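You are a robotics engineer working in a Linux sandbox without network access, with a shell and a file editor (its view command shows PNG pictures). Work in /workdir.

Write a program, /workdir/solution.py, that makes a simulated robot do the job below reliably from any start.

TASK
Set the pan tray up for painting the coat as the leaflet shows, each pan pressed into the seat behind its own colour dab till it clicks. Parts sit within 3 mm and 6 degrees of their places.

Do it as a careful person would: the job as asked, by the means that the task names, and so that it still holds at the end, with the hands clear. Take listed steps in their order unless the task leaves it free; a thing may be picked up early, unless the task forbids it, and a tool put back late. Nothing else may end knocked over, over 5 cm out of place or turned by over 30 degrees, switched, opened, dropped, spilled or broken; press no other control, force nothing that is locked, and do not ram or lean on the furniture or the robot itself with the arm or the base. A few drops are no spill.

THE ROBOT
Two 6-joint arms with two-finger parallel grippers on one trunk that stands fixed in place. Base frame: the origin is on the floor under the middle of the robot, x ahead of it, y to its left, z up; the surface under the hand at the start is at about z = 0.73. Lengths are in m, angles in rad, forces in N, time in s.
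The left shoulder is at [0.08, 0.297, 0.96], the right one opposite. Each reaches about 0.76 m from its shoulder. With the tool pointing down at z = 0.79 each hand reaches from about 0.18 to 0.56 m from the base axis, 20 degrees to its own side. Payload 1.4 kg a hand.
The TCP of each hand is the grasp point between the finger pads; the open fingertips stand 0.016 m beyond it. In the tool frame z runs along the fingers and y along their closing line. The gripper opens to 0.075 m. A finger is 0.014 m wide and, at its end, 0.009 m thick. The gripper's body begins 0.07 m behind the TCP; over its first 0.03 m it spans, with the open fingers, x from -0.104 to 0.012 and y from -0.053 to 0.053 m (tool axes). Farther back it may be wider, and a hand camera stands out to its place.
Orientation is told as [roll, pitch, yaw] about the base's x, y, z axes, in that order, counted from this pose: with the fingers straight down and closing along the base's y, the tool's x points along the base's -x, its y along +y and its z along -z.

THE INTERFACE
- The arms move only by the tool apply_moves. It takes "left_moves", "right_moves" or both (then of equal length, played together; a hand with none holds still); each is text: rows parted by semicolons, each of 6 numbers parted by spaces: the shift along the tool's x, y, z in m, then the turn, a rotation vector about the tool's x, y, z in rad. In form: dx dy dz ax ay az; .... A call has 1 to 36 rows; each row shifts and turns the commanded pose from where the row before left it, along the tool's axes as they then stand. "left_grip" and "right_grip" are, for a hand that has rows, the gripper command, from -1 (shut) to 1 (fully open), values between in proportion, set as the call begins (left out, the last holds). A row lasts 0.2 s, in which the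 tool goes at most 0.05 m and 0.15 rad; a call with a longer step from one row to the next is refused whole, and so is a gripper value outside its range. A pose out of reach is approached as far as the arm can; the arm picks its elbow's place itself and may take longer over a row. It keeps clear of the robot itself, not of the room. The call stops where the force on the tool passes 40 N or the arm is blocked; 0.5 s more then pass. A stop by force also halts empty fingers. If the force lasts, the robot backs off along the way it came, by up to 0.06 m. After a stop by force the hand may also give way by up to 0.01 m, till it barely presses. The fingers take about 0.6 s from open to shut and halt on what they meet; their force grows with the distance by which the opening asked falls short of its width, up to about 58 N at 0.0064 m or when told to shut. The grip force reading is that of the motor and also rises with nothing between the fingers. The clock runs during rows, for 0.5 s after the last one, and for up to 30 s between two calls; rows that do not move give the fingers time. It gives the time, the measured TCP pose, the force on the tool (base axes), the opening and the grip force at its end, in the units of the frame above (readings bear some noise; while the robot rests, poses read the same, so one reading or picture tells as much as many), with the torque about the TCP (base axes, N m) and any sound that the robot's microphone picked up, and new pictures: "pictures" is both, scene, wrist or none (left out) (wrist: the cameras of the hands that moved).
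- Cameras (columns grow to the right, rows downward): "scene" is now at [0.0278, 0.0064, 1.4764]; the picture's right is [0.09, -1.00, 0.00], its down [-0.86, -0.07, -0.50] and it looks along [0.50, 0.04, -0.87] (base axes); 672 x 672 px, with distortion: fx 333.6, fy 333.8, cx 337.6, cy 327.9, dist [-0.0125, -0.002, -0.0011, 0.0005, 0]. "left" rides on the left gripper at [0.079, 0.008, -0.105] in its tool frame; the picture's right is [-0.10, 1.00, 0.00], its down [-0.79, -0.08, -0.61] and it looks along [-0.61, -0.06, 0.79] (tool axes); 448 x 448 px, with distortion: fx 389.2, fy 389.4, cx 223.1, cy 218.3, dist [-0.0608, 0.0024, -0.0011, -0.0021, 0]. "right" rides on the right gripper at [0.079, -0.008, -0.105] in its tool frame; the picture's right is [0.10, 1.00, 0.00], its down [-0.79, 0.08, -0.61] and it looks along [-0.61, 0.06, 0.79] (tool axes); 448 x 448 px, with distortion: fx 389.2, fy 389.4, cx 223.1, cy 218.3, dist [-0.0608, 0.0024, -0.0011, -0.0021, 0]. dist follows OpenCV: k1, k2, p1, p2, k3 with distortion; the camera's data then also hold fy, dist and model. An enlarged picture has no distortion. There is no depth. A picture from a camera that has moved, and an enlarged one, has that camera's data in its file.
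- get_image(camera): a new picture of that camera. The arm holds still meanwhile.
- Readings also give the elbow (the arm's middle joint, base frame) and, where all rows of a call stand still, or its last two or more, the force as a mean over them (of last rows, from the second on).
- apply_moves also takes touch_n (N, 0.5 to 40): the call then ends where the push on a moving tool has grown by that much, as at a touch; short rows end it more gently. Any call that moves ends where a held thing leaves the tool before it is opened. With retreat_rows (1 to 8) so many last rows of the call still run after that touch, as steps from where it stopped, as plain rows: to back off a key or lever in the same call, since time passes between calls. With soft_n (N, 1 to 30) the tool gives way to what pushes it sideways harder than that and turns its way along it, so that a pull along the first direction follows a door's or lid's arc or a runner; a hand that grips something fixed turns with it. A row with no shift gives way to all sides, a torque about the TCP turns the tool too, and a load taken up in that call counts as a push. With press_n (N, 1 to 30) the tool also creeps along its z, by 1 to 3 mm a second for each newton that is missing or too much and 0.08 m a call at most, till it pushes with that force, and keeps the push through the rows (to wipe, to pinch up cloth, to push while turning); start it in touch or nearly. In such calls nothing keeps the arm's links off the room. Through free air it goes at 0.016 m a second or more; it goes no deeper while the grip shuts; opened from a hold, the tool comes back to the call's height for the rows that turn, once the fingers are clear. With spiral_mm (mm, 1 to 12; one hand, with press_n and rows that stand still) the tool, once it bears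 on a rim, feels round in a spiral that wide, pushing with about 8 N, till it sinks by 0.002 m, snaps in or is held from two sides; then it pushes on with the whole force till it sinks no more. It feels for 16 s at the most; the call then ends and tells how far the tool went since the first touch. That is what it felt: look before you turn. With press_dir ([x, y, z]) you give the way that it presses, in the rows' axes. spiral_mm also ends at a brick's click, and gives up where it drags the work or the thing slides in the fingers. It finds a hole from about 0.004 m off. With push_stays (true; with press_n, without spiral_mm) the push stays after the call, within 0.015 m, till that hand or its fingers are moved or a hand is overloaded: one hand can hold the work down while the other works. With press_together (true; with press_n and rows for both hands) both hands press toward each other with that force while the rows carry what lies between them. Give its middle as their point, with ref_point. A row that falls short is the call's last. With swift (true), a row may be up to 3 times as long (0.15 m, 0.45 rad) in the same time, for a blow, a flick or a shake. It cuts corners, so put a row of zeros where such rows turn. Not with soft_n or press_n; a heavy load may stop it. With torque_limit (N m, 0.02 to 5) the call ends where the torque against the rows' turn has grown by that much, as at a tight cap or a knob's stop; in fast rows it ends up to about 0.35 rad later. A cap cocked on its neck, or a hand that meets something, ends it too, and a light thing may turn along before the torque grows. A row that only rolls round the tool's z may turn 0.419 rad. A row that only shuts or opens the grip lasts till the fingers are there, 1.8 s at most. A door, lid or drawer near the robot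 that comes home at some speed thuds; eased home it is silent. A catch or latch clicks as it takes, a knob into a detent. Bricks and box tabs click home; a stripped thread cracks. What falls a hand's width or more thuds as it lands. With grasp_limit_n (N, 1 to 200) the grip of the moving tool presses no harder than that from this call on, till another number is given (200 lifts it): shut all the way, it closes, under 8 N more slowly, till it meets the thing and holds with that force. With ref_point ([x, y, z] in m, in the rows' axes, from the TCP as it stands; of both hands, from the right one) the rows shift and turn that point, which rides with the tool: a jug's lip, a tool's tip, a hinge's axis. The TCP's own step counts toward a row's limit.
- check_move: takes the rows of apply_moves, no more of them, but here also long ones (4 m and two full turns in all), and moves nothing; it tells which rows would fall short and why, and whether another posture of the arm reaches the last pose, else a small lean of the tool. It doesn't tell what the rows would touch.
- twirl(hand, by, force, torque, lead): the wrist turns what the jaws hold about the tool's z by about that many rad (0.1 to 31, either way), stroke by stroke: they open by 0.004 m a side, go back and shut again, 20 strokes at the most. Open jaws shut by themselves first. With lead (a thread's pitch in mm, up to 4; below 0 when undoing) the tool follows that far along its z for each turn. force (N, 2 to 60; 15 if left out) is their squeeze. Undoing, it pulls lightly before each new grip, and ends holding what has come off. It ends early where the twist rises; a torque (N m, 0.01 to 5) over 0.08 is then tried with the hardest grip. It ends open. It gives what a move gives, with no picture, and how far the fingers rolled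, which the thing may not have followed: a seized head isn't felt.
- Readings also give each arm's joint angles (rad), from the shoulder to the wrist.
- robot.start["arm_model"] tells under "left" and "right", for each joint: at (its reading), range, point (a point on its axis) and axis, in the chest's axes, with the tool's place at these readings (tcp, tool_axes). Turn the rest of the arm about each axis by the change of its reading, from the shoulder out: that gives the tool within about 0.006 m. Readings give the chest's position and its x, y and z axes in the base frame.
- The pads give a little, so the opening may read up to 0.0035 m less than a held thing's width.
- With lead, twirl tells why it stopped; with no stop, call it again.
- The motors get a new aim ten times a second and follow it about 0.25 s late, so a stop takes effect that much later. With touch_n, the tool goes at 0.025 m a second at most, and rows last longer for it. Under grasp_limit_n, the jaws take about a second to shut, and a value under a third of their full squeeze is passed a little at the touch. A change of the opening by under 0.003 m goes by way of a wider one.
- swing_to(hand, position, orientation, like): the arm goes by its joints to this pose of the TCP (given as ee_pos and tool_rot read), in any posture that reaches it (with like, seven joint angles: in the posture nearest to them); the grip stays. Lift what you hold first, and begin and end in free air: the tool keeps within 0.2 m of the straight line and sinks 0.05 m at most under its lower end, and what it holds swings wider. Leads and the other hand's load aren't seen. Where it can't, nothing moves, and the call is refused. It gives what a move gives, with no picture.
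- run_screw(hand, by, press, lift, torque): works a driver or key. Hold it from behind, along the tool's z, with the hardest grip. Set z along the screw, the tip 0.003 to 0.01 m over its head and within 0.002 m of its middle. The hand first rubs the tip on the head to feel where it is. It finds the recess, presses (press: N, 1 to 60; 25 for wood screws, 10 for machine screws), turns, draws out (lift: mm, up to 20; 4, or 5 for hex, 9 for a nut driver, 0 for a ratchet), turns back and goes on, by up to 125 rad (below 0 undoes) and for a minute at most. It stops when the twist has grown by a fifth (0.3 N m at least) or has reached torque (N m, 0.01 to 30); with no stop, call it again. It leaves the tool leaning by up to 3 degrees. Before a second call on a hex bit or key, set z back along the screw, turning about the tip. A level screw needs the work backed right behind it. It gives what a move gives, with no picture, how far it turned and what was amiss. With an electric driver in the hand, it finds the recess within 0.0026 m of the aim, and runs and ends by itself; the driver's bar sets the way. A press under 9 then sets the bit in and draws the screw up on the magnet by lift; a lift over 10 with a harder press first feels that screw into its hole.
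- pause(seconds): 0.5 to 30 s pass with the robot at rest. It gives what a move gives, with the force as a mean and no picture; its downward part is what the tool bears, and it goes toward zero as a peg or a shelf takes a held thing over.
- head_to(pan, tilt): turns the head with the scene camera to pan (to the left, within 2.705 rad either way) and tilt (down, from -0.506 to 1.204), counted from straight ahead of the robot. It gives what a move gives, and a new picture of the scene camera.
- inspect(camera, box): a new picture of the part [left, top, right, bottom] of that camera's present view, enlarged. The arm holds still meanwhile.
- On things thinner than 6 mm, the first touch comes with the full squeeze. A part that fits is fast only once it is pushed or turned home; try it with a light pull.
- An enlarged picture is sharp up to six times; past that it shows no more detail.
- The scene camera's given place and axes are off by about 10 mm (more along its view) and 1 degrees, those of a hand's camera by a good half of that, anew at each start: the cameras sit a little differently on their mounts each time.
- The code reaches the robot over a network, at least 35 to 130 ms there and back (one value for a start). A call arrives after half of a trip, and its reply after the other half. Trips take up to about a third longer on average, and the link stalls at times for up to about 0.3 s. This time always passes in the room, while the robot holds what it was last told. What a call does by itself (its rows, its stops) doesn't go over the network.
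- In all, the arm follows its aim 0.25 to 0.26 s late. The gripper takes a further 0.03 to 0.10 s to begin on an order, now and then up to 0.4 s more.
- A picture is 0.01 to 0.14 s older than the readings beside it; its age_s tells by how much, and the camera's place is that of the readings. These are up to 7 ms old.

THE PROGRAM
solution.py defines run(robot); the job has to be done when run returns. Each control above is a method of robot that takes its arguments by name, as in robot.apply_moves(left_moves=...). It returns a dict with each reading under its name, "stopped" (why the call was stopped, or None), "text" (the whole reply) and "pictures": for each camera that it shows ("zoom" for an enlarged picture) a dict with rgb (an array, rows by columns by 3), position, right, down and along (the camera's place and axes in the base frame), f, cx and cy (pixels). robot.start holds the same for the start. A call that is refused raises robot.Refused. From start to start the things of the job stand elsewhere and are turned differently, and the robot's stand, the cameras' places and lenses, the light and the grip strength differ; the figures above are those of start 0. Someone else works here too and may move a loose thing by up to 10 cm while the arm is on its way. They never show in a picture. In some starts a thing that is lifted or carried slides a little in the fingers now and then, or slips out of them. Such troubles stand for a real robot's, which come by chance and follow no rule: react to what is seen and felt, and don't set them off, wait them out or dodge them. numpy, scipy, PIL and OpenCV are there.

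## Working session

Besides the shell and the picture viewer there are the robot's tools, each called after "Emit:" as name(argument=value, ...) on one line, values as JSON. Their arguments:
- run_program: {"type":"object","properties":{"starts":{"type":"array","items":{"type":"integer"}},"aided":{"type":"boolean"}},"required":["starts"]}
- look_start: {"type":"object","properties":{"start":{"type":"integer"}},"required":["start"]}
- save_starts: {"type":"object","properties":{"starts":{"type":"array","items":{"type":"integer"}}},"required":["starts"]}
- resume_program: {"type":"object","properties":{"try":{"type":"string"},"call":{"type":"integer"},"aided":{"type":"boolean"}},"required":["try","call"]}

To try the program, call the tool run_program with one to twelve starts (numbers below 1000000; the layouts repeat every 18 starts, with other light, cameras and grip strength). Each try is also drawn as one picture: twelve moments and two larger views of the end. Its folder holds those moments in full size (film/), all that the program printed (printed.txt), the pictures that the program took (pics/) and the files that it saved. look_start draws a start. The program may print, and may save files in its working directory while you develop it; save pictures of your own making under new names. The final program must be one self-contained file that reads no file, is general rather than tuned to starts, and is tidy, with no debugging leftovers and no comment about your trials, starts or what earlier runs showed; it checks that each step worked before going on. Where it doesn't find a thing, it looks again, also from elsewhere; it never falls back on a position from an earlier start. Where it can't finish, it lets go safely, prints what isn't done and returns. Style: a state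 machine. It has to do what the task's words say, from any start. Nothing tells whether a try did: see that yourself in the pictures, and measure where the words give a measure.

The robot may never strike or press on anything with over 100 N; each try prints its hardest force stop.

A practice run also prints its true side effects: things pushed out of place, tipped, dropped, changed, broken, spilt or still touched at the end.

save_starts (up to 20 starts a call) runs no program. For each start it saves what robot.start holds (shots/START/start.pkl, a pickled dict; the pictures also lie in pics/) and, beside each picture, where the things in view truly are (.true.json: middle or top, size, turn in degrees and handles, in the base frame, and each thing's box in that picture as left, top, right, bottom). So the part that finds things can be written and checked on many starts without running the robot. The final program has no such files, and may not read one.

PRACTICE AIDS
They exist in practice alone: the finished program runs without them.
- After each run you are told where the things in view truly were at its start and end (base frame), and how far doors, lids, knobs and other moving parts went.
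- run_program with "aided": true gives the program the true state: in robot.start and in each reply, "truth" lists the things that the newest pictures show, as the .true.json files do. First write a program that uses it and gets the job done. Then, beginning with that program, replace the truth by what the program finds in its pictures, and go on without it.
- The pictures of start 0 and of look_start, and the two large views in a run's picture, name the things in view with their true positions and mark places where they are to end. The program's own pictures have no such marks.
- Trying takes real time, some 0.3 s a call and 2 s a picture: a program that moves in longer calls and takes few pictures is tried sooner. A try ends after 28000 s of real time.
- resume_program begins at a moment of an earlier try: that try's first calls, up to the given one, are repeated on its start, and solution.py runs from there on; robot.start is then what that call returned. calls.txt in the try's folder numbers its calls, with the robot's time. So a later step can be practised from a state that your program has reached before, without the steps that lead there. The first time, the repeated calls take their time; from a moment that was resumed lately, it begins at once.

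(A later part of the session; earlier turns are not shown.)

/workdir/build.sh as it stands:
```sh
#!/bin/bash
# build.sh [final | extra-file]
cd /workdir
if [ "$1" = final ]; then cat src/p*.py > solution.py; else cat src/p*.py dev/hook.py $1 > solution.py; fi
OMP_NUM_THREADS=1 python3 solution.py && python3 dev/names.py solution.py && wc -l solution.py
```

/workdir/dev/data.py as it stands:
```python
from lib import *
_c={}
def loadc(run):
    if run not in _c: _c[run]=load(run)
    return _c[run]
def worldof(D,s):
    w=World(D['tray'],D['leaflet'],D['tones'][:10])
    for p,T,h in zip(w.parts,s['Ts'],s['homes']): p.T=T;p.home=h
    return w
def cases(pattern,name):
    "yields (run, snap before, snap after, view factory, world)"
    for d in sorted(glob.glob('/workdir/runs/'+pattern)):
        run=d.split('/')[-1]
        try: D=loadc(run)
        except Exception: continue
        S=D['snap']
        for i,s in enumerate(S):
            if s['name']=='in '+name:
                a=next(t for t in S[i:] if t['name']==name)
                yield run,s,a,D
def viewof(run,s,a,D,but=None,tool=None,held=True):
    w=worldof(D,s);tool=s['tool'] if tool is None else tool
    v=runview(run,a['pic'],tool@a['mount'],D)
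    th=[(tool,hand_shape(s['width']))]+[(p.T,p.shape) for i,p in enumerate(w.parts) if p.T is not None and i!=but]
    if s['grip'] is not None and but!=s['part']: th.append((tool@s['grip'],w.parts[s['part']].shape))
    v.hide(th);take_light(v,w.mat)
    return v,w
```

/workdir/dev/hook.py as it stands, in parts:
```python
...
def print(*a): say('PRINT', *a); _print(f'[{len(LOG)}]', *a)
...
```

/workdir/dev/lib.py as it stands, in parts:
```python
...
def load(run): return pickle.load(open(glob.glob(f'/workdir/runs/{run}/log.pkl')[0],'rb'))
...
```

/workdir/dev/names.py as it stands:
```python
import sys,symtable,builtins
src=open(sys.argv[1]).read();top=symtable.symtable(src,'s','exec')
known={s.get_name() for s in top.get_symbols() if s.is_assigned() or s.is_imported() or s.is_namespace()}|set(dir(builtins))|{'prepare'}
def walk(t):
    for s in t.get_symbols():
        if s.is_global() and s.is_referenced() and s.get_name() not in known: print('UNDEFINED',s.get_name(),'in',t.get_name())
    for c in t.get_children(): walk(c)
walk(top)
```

View /workdir/runs/045_start175/film.png

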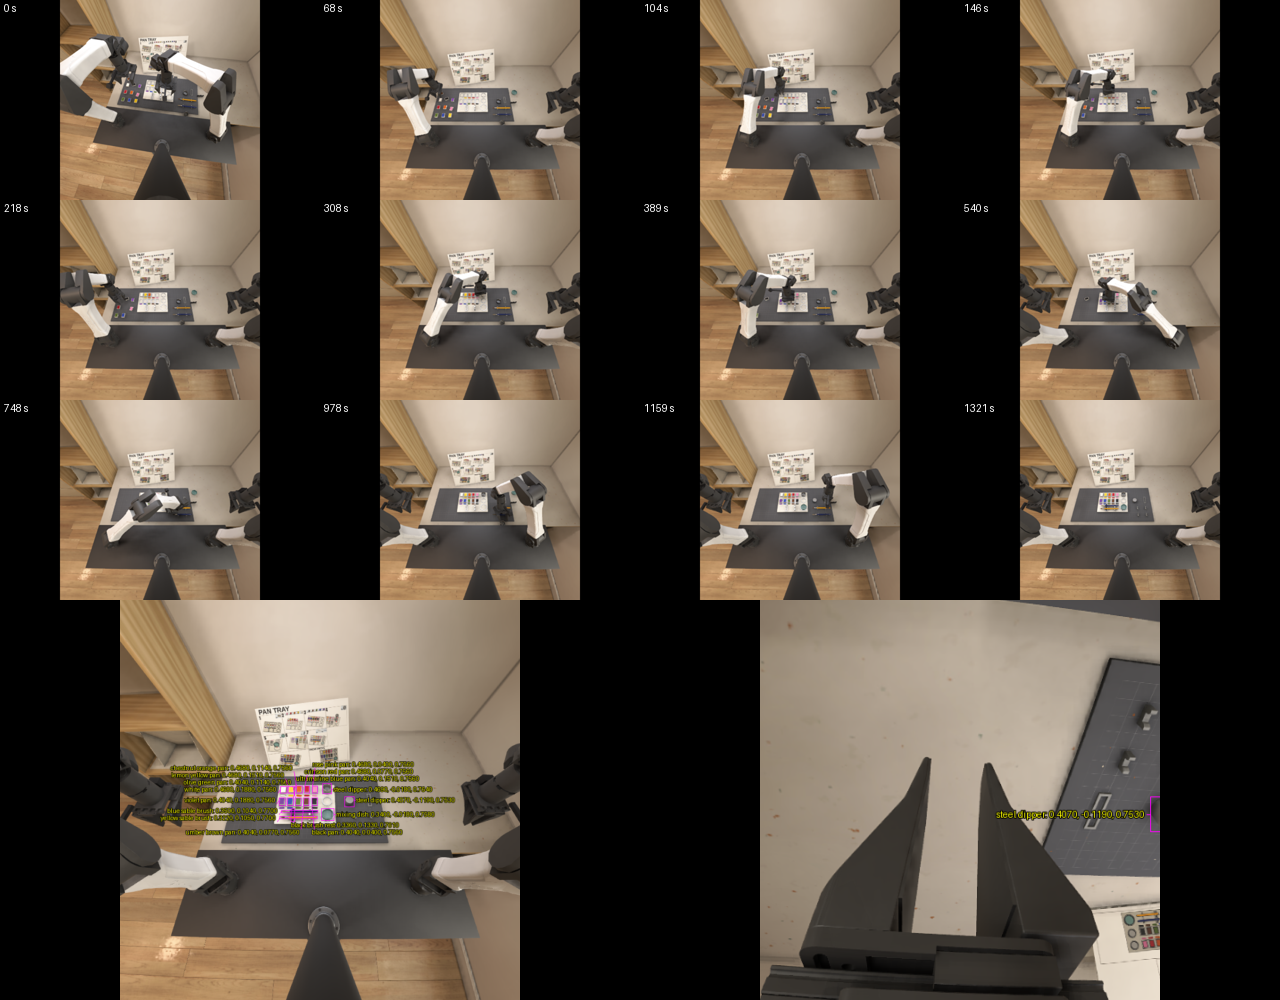

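```bash
cd /workdir/runs/045_start175; python3 - <<'EOF'
import glob,json,cv2,numpy as np,re
fs=sorted((f for f in glob.glob('pics/*.png') if '/000_' not in f),key=lambda f:int(f.split('/')[-1].split('_')[0]))
print(json.load(open(fs[100][:-4]+'.json')))
L=[l.split() for l in open('calls.txt') if l[0].isdigit()]
print([ (l[0],l[1]) for l in L if l[3]=='inspect'])
print(' '.join(f.split('/')[-1][:-4] for f in fs if 'zoom' in f))
EOF
```

```text
{'position': [0.0279, -0.0001, 1.4762], 'right': [-0.001, -1.0, 0.0], 'down': [-0.8682, 0.0009, -0.4963], 'along': [0.4963, -0.0005, -0.8682], 'f': 743.4, 'cx': 544.9, 'cy': 297.1, 'age_s': 0.041}
[('4', '7.4'), ('5', '7.6'), ('6', '9.9'), ('7', '10.0'), ('275', '501.1'), ('276', '501.2'), ('396', '709.0'), ('397', '709.2'), ('428', '783.0'), ('429', '783.1'), ('450', '825.1'), ('451', '825.3'), ('460', '876.1'), ('461', '876.3'), ('466', '913.0'), ('467', '913.2'), ('506', '1026.7'), ('507', '1026.8'), ('537', '1081.5'), ('538', '1081.7'), ('696', '1320.4'), ('697', '1320.5')]
005_zoom 006_zoom 007_zoom 008_zoom 312_zoom 313_zoom 440_zoom 441_zoom 473_zoom 474_zoom 496_zoom 497_zoom 507_zoom 508_zoom 514_zoom 515_zoom 555_zoom 556_zoom 587_zoom 588_zoom 750_zoom 751_zoom
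```

```bash
cd /workdir/runs/045_start175; python3 - <<'EOF'
import glob,json,cv2,numpy as np,re
fs=sorted((f for f in glob.glob('pics/*.png') if '/000_' not in f),key=lambda f:int(f.split('/')[-1].split('_')[0]))
n=lambda f:int(f.split('/')[-1].split('_')[0])
sel=[f for f in fs if 415<=n(f)<=516 and not ('zoom' in f and n(f) in (440,473,496,507,514))]
print(len(sel))
ims=[]
for f in sel[:42]:
    im=cv2.resize(cv2.imread(f),(280,280));im=np.uint8(255*(im/255.)**0.75).copy();j=json.load(open(f[:-4]+'.json'))
    cv2.putText(im,f.split('/')[-1][:-4]+' '+str(np.round(np.array(j['position'])*1000).astype(int).tolist()),(3,14),0,0.45,(0,0,255),1);ims.append(im)
while len(ims)%7: ims.append(0*ims[0])
cv2.imwrite('/tmp/a.jpg',np.vstack([np.hstack(ims[i:i+7]) for i in range(0,len(ims),7)]))
EOF
```

```text
17
```

View /tmp/a.jpg

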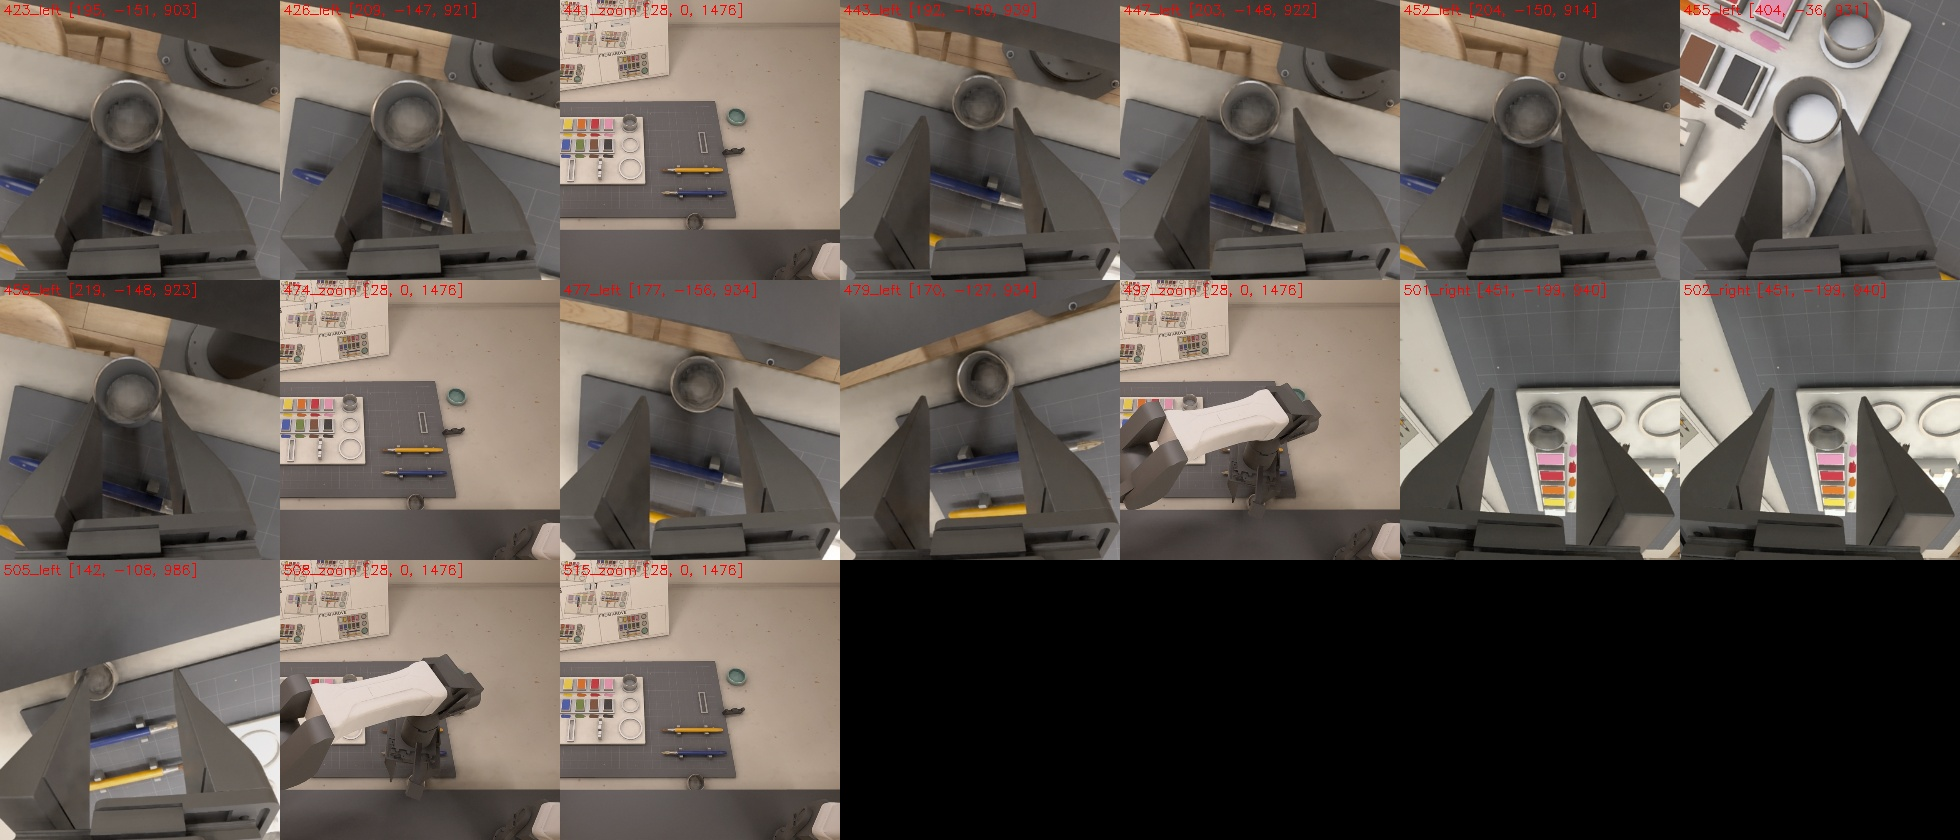

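```bash
cd /workdir; ./build.sh
```

```text
2034 solution.py
```

Emit:
run_program(starts=[175,172], aided=true)

```text
start 175: the program ran to its end; ended at 927 s after 524 calls; force stops 0; side effects: none; picture: runs/046_start175/film.png
truly, at the start (base frame, m): steel dipper middle [0.397, -0.154, 0.753], turned -24.0 degrees; steel dipper middle [0.209, -0.164, 0.75], turned -55.0 degrees; black brush rest middle [0.39, -0.29, 0.747], turned 10.0 degrees; blue sable brush middle [0.276, -0.172, 0.751], turned 180.0 degrees; yellow sable brush middle [0.336, -0.172, 0.751], turned 180.0 degrees; olive green pan middle [0.27, 0.385, 0.745], turned -90.0 degrees; ultramarine blue pan middle [0.27, 0.327, 0.745], turned -90.0 degrees; lemon yellow pan middle [0.27, 0.269, 0.745], turned -90.0 degrees; crimson red pan middle [0.345, 0.385, 0.745], turned -90.0 degrees; chestnut orange pan middle [0.345, 0.327, 0.745], turned -90.0 degrees; rose pink pan middle [0.33, 0.267, 0.745], turned -99.0 degrees; white pan middle [0.42, 0.385, 0.745], turned -90.0 degrees; black pan middle [0.431, 0.327, 0.745], turned -159.0 degrees; violet pan middle [0.42, 0.269, 0.745], turned -90.0 degrees; umber brown pan middle [0.488, 0.392, 0.745], turned -138.0 degrees; pan tray middle [0.4, 0.08, 0.755], turned -90.0 degrees
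truly, at the end (base frame, m): steel dipper middle [0.468, -0.018, 0.765], turned -175.0 degrees; steel dipper middle [0.409, -0.018, 0.764], turned -71.0 degrees; mixing dish middle [0.34, -0.018, 0.758], turned 48.0 degrees; black brush rest middle [0.336, 0.133, 0.761], turned 90.0 degrees; blue sable brush middle [0.35, 0.104, 0.77], turned -180.0 degrees; yellow sable brush middle [0.322, 0.106, 0.77], turned -180.0 degrees; olive green pan middle [0.404, 0.114, 0.756], turned 89.0 degrees; ultramarine blue pan middle [0.404, 0.151, 0.756], turned 90.0 degrees; lemon yellow pan middle [0.468, 0.151, 0.756], turned -90.0 degrees; crimson red pan middle [0.468, 0.077, 0.756], turned 90.0 degrees; chestnut orange pan middle [0.468, 0.114, 0.756], turned 90.0 degrees; rose pink pan middle [0.468, 0.04, 0.756], turned 90.0 degrees; white pan middle [0.468, 0.188, 0.756], turned -90.0 degrees; black pan middle [0.404, 0.04, 0.756], turned 90.0 degrees; violet pan middle [0.404, 0.188, 0.756], turned -90.0 degrees; umber brown pan middle [0.404, 0.077, 0.756], turned 90.0 degrees
real 1351 cpu 147 calls 524 catches 10 pops 0

start 172: the program ran to its end; ended at 1384 s after 842 calls; force stops 0; side effects: none; picture: runs/046_start172/film.png
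truly, at the start (base frame, m): steel dipper middle [0.504, -0.439, 0.745], turned 32.0 degrees; mixing dish middle [0.304, -0.248, 0.744], turned -92.0 degrees; blue sable brush middle [0.376, -0.272, 0.751], turned 180.0 degrees; yellow sable brush middle [0.436, -0.272, 0.751], turned 180.0 degrees; olive green pan middle [0.37, 0.285, 0.745], turned -90.0 degrees; ultramarine blue pan middle [0.37, 0.227, 0.745], turned -90.0 degrees; lemon yellow pan middle [0.37, 0.169, 0.745], turned -90.0 degrees; crimson red pan middle [0.445, 0.285, 0.745], turned -90.0 degrees; chestnut orange pan middle [0.431, 0.218, 0.745], turned 158.0 degrees; rose pink pan middle [0.445, 0.169, 0.745], turned -90.0 degrees; white pan middle [0.52, 0.285, 0.745], turned -90.0 degrees; black pan middle [0.52, 0.227, 0.745], turned -90.0 degrees; violet pan middle [0.531, 0.179, 0.745], turned -52.0 degrees; umber brown pan middle [0.613, 0.277, 0.745], turned 38.0 degrees; pan tray middle [0.5, -0.02, 0.755], turned -90.0 degrees; pan tray work mat middle [0.49, -0.02, 0.742], turned -90.0 degrees
truly, at the end (base frame, m): steel dipper middle [0.568, -0.118, 0.764], turned 152.0 degrees; steel dipper middle [0.509, -0.118, 0.764], turned 62.0 degrees; mixing dish middle [0.44, -0.118, 0.758], turned 2.0 degrees; black brush rest middle [0.437, 0.033, 0.761], turned -90.0 degrees; blue sable brush middle [0.451, 0.005, 0.77], turned -179.0 degrees; yellow sable brush middle [0.423, 0.006, 0.77], turned -180.0 degrees; olive green pan middle [0.504, 0.014, 0.756], turned -90.0 degrees; ultramarine blue pan middle [0.504, 0.051, 0.756], turned -91.0 degrees; lemon yellow pan middle [0.568, 0.051, 0.756], turned -90.0 degrees; crimson red pan middle [0.568, -0.023, 0.756], turned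 90.0 degrees; chestnut orange pan middle [0.568, 0.014, 0.756], turned 90.0 degrees; rose pink pan middle [0.568, -0.06, 0.756], turned -90.0 degrees; white pan middle [0.568, 0.088, 0.756], turned -90.0 degrees; black pan middle [0.504, -0.06, 0.756], turned -90.0 degrees; violet pan middle [0.504, 0.088, 0.756], turned -91.0 degrees; umber brown pan middle [0.504, -0.023, 0.756], turned 90.0 degrees
[350] pan 5 of the back row: it does not go into its seat
real 2114 cpu 283 calls 842 catches 10 pops 2
```

```bash
cd /workdir; grep -A14 "== front dipper" runs/046_start175/trace.txt | cut -c1-200; echo; grep -h -A3 "== front dipper\|== back dipper" runs/0{27,28,29,36,39,44}_*/trace.txt | grep "== " | awk '{gsub(/[][]/," "); if ($7+0<250) print}' | cut -c1-200; cd dev; python3 - <<'EOF'
from data import *
for run in ('046_start175','046_start172'):
    D=load(run)
    r=[l[2] for l in D['log'] if l[2].get('truth')][-2:]
    for x in r:
        for t in x['truth']:
            if 'dipper' in str(t)[:80]: print(run,{k:v for k,v in t.items() if k!='box'})
EOF
```

```text
[307 t569.4] == front dipper at [ 214. -174.  750.] tilt 20: left c12.4 w38/52 lean 22,40 slack 35,20 via [256. 170. 753.]
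[309 t577.8]   spot 0.84 d [-3.6 -2.9 -3.  -0.   0.   0. ] err [ -5.8 -11.   -2.6  -1.3  -2.4  -0.3]
[312 t581.9]   spot 0.83 d [-1.8 -0.5  0.6  0.1  0.  -0. ] err [ -7.5 -11.5  -1.9  -1.3  -2.4  -0.3]
[319 t591.3]   feel 0.68 w 36.8 grip-plan [ 3.9 -0.3 -0.4  0.1  1.4  0.1]
[321 t598.1]   feel 0.74 w 36.8 grip-plan [ 3.9 -0.3  0.2  0.1  1.2  0.1]
[332 t611.8]   sink 10 miss [ 0.8 -1.8  2.8] lead [ -1.8   6.  -13.6] Fz 6.7
[338 t621.8] survey tray [405.6   70.11] 0.85  missing [] doubted []
[338 t621.8] == front dipper at [260. 168. 753.] tilt 0: left c1.4 w38/52 lean 0,0 slack 40,30 
[340 t634.0]   spot 0.83 d [-0.3 -1.5 -1.3 -0.7  0.   0. ] err [-2.6 -9.  -0.6 -1.9 -2.4 -0.3]
[342 t637.1]   spot 0.81 d [-0.5 -1.1  0.  -0.1  0.  -0. ] err [-2.9 -9.8 -0.5 -2.  -2.4 -0.3]
[348 t645.3]   feel 0.80 w 37.7 grip-plan [-1.1 -0.   0.8 -0.4 -0.4 -0. ]
[350 t650.4]   feel 0.89 w 37.7 grip-plan [-1.1 -0.   1.  -0.4 -0.5 -0. ]
[350 t650.4]   bearing 0.94 d [-1.6 -0.7 -1.7 -0.4  0.6  0.1] off [-2.   0.5 20.9 -0.9  0.5  0. ] lead [0. 0. 0.]
[352 t653.0]   feel 0.87 w 37.7 grip-plan [-1.2 -0.   1.2 -0.4 -0.5 -0. ]
[352 t653.0]   bearing 0.94 d [-0.2 -0.   0.2 -0.1  0.1 -0.1] off [-1.1 -0.2  9.7 -0.3  0.4 -0. ] lead [0.5 0.2 1.2]
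[364 t665.8]   sink 12 miss [ 1.7  0.6 -0.4] lead [ -4.7   1.  -14.7] Fz 6.9
[365 t666.6]   feel 0.87 w 37.7 grip-plan [-1.2 -0.1  1.2 -0.4 -0.9 -0. ]
[365 t666.6]   bearing 0.92 d [-0.4 -0.4  0.4  0.1 -0.2 -0.1] off [ 0.6 -0.3  0.5 -0.  -0.1  0. ] lead [ -4.7   1.  -14.7]
[366 t668.3]   pressed: clicked False eased False
[370 t673.0]   bearing 0.94 d [-0.2 -0.5 -1.  -0.1  0.1  0.1] 
[370 t673.0]   check 0.87 off [ 0.2 -0.4 -0.5 -0.5  0.4 -0. ] home True
[371 t681.8] == mixing dish at [ 508. -331.  739.] tilt 0: right c3.1 w52/66 lean 0,0 slack 37,45 

 299 t505.9  == back dipper at   213. -155.  751.  tilt 20: right c10.2 w38/52 lean 28,40 slack 34,38 via   508. -213.  753. 
 301 t510.6  == back dipper at   213. -155.  751.  tilt 14: right c9.7 w38/52 lean 27,40 slack 40,38 via   508. -213.  753. 
 470 t588.9  == front dipper at  245. -78. 753.  tilt 0: right c1.2 w38/52 lean 0,0 slack 52,40 
 334 t593.1  == front dipper at   201. -179.  750.  tilt 17: right c9.7 w38/52 lean 24,40 slack 45,35 via   393. -136.  753. 
 570 t968.1  == front dipper at  247. -52. 753.  tilt 0: right c1.2 w38/52 lean 0,0 slack 53,39 
 334 t618.4  == front dipper at   202. -160.  750.  tilt 14: left c9.7 w38/52 lean 22,30 slack 24,25 
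 337 t639.3  == front dipper at   202. -160.  750.  tilt 17: right c11.1 w38/52 lean 23,40 slack 44,39 via   470. -115.  753. 
046_start175 {'name': 'steel dipper', 'centre': [0.468, -0.018, 0.765], 'size': [0.039, 0.038, 0.03], 'yaw': -175.0, 'tilt': 2, 'foot_top_z': [0.749, 0.78]}
046_start175 {'name': 'steel dipper', 'centre': [0.409, -0.018, 0.764], 'size': [0.039, 0.038, 0.03], 'yaw': -71.0, 'tilt': 0, 'foot_top_z': [0.749, 0.779]}
046_start175 {'name': 'steel dipper', 'centre': [0.468, -0.018, 0.765], 'size': [0.039, 0.038, 0.03], 'yaw': -175.0, 'tilt': 2, 'foot_top_z': [0.749, 0.78]}
046_start175 {'name': 'steel dipper', 'centre': [0.409, -0.018, 0.764], 'size': [0.039, 0.038, 0.03], 'yaw': -71.0, 'tilt': 0, 'foot_top_z': [0.749, 0.779]}
046_start172 {'name': 'steel dipper', 'centre': [0.568, -0.118, 0.764], 'size': [0.039, 0.038, 0.03], 'yaw': 152.0, 'tilt': 0, 'foot_top_z': [0.749, 0.779]}
046_start172 {'name': 'steel dipper', 'centre': [0.509, -0.118, 0.764], 'size': [0.039, 0.038, 0.03], 'yaw': 62.0, 'tilt': 0, 'foot_top_z': [0.749, 0.779]}
046_start172 {'name': 'steel dipper', 'centre': [0.568, -0.118, 0.764], 'size': [0.039, 0.038, 0.03], 'yaw': 152.0, 'tilt': 0, 'foot_top_z': [0.749, 0.779]}
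046_start172 {'name': 'steel dipper', 'centre': [0.509, -0.118, 0.764], 'size': [0.039, 0.038, 0.03], 'yaw': 62.0, 'tilt': 0, 'foot_top_z': [0.749, 0.779]}
```

```bash
cd /workdir/runs/045_start175; sed -n '428,468p' calls.txt | awk '{printf "%s %s %s | ",$1,$2,$4}'; echo; for f in 477_left 479_left 501_right 505_left; do cat pics/$f.json | cut -c1-300; echo; done; python3 - <<'EOF'
import cv2,numpy as np
a=[cv2.resize(cv2.imread(f'pics/{c}.png'),(600,600)) for c in ('496_zoom','497_zoom','508_zoom')]
cv2.imwrite('/tmp/a.jpg',np.hstack(a))
EOF
```

```text
428 783.0 inspect | 429 783.1 inspect | 430 798.5 apply_moves | 431 799.3 apply_moves | 432 804.5 apply_moves | 433 805.3 apply_moves | 434 808.3 apply_moves | 435 809.3 apply_moves | 436 810.3 apply_moves | 437 811.4 apply_moves | 438 812.4 apply_moves | 439 813.4 apply_moves | 440 814.4 apply_moves | 441 815.5 apply_moves | 442 816.5 apply_moves | 443 817.5 apply_moves | 444 818.5 apply_moves | 445 819.5 apply_moves | 446 820.6 apply_moves | 447 821.6 apply_moves | 448 823.2 apply_moves | 449 825.0 apply_moves | 450 825.1 inspect | 451 825.3 inspect | 452 856.3 apply_moves | 453 861.4 apply_moves | 454 862.2 apply_moves | 455 864.3 apply_moves | 456 872.1 apply_moves | 457 873.1 apply_moves | 458 873.9 apply_moves | 459 876.0 apply_moves | 460 876.1 inspect | 461 876.3 inspect | 462 900.8 apply_moves | 463 903.5 apply_moves | 464 910.3 apply_moves | 465 912.9 apply_moves | 466 913.0 inspect | 467 913.2 inspect | 468 947.4 apply_moves | 
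{"position": [0.1768, -0.1562, 0.934], "right": [-0.2153, 0.9717, -0.0977], "down": [0.928, 0.2348, 0.2893], "along": [0.304, -0.0284, -0.9522], "f": 389.2, "cx": 223.1, "cy": 218.3, "fy": 389.4, "dist": [-0.0608, 0.0024, -0.0011, -0.0021, 0], "model": "radial", "age_s": 0.018}

{"position": [0.1697, -0.1274, 0.9344], "right": [0.3065, 0.9355, -0.1759], "down": [0.891, -0.217, 0.3987], "along": [0.3347, -0.2789, -0.9001], "f": 389.2, "cx": 223.1, "cy": 218.3, "fy": 389.4, "dist": [-0.0608, 0.0024, -0.0011, -0.0021, 0], "model": "radial", "age_s": 0.018}

{"position": [0.4512, -0.1989, 0.9398], "right": [-0.9948, 0.0642, -0.0792], "down": [-0.0096, 0.7149, 0.6992], "along": [0.1015, 0.6963, -0.7105], "f": 389.2, "cx": 223.1, "cy": 218.3, "fy": 389.4, "dist": [-0.0608, 0.0024, -0.0011, -0.0021, 0], "model": "radial", "age_s": 0.036}

{"position": [0.1424, -0.1079, 0.9861], "right": [0.2692, 0.9626, 0.031], "down": [0.8857, -0.2601, 0.3844], "along": [0.3781, -0.076, -0.9227], "f": 389.2, "cx": 223.1, "cy": 218.3, "fy": 389.4, "dist": [-0.0608, 0.0024, -0.0011, -0.0021, 0], "model": "radial", "age_s": 0.047}
```

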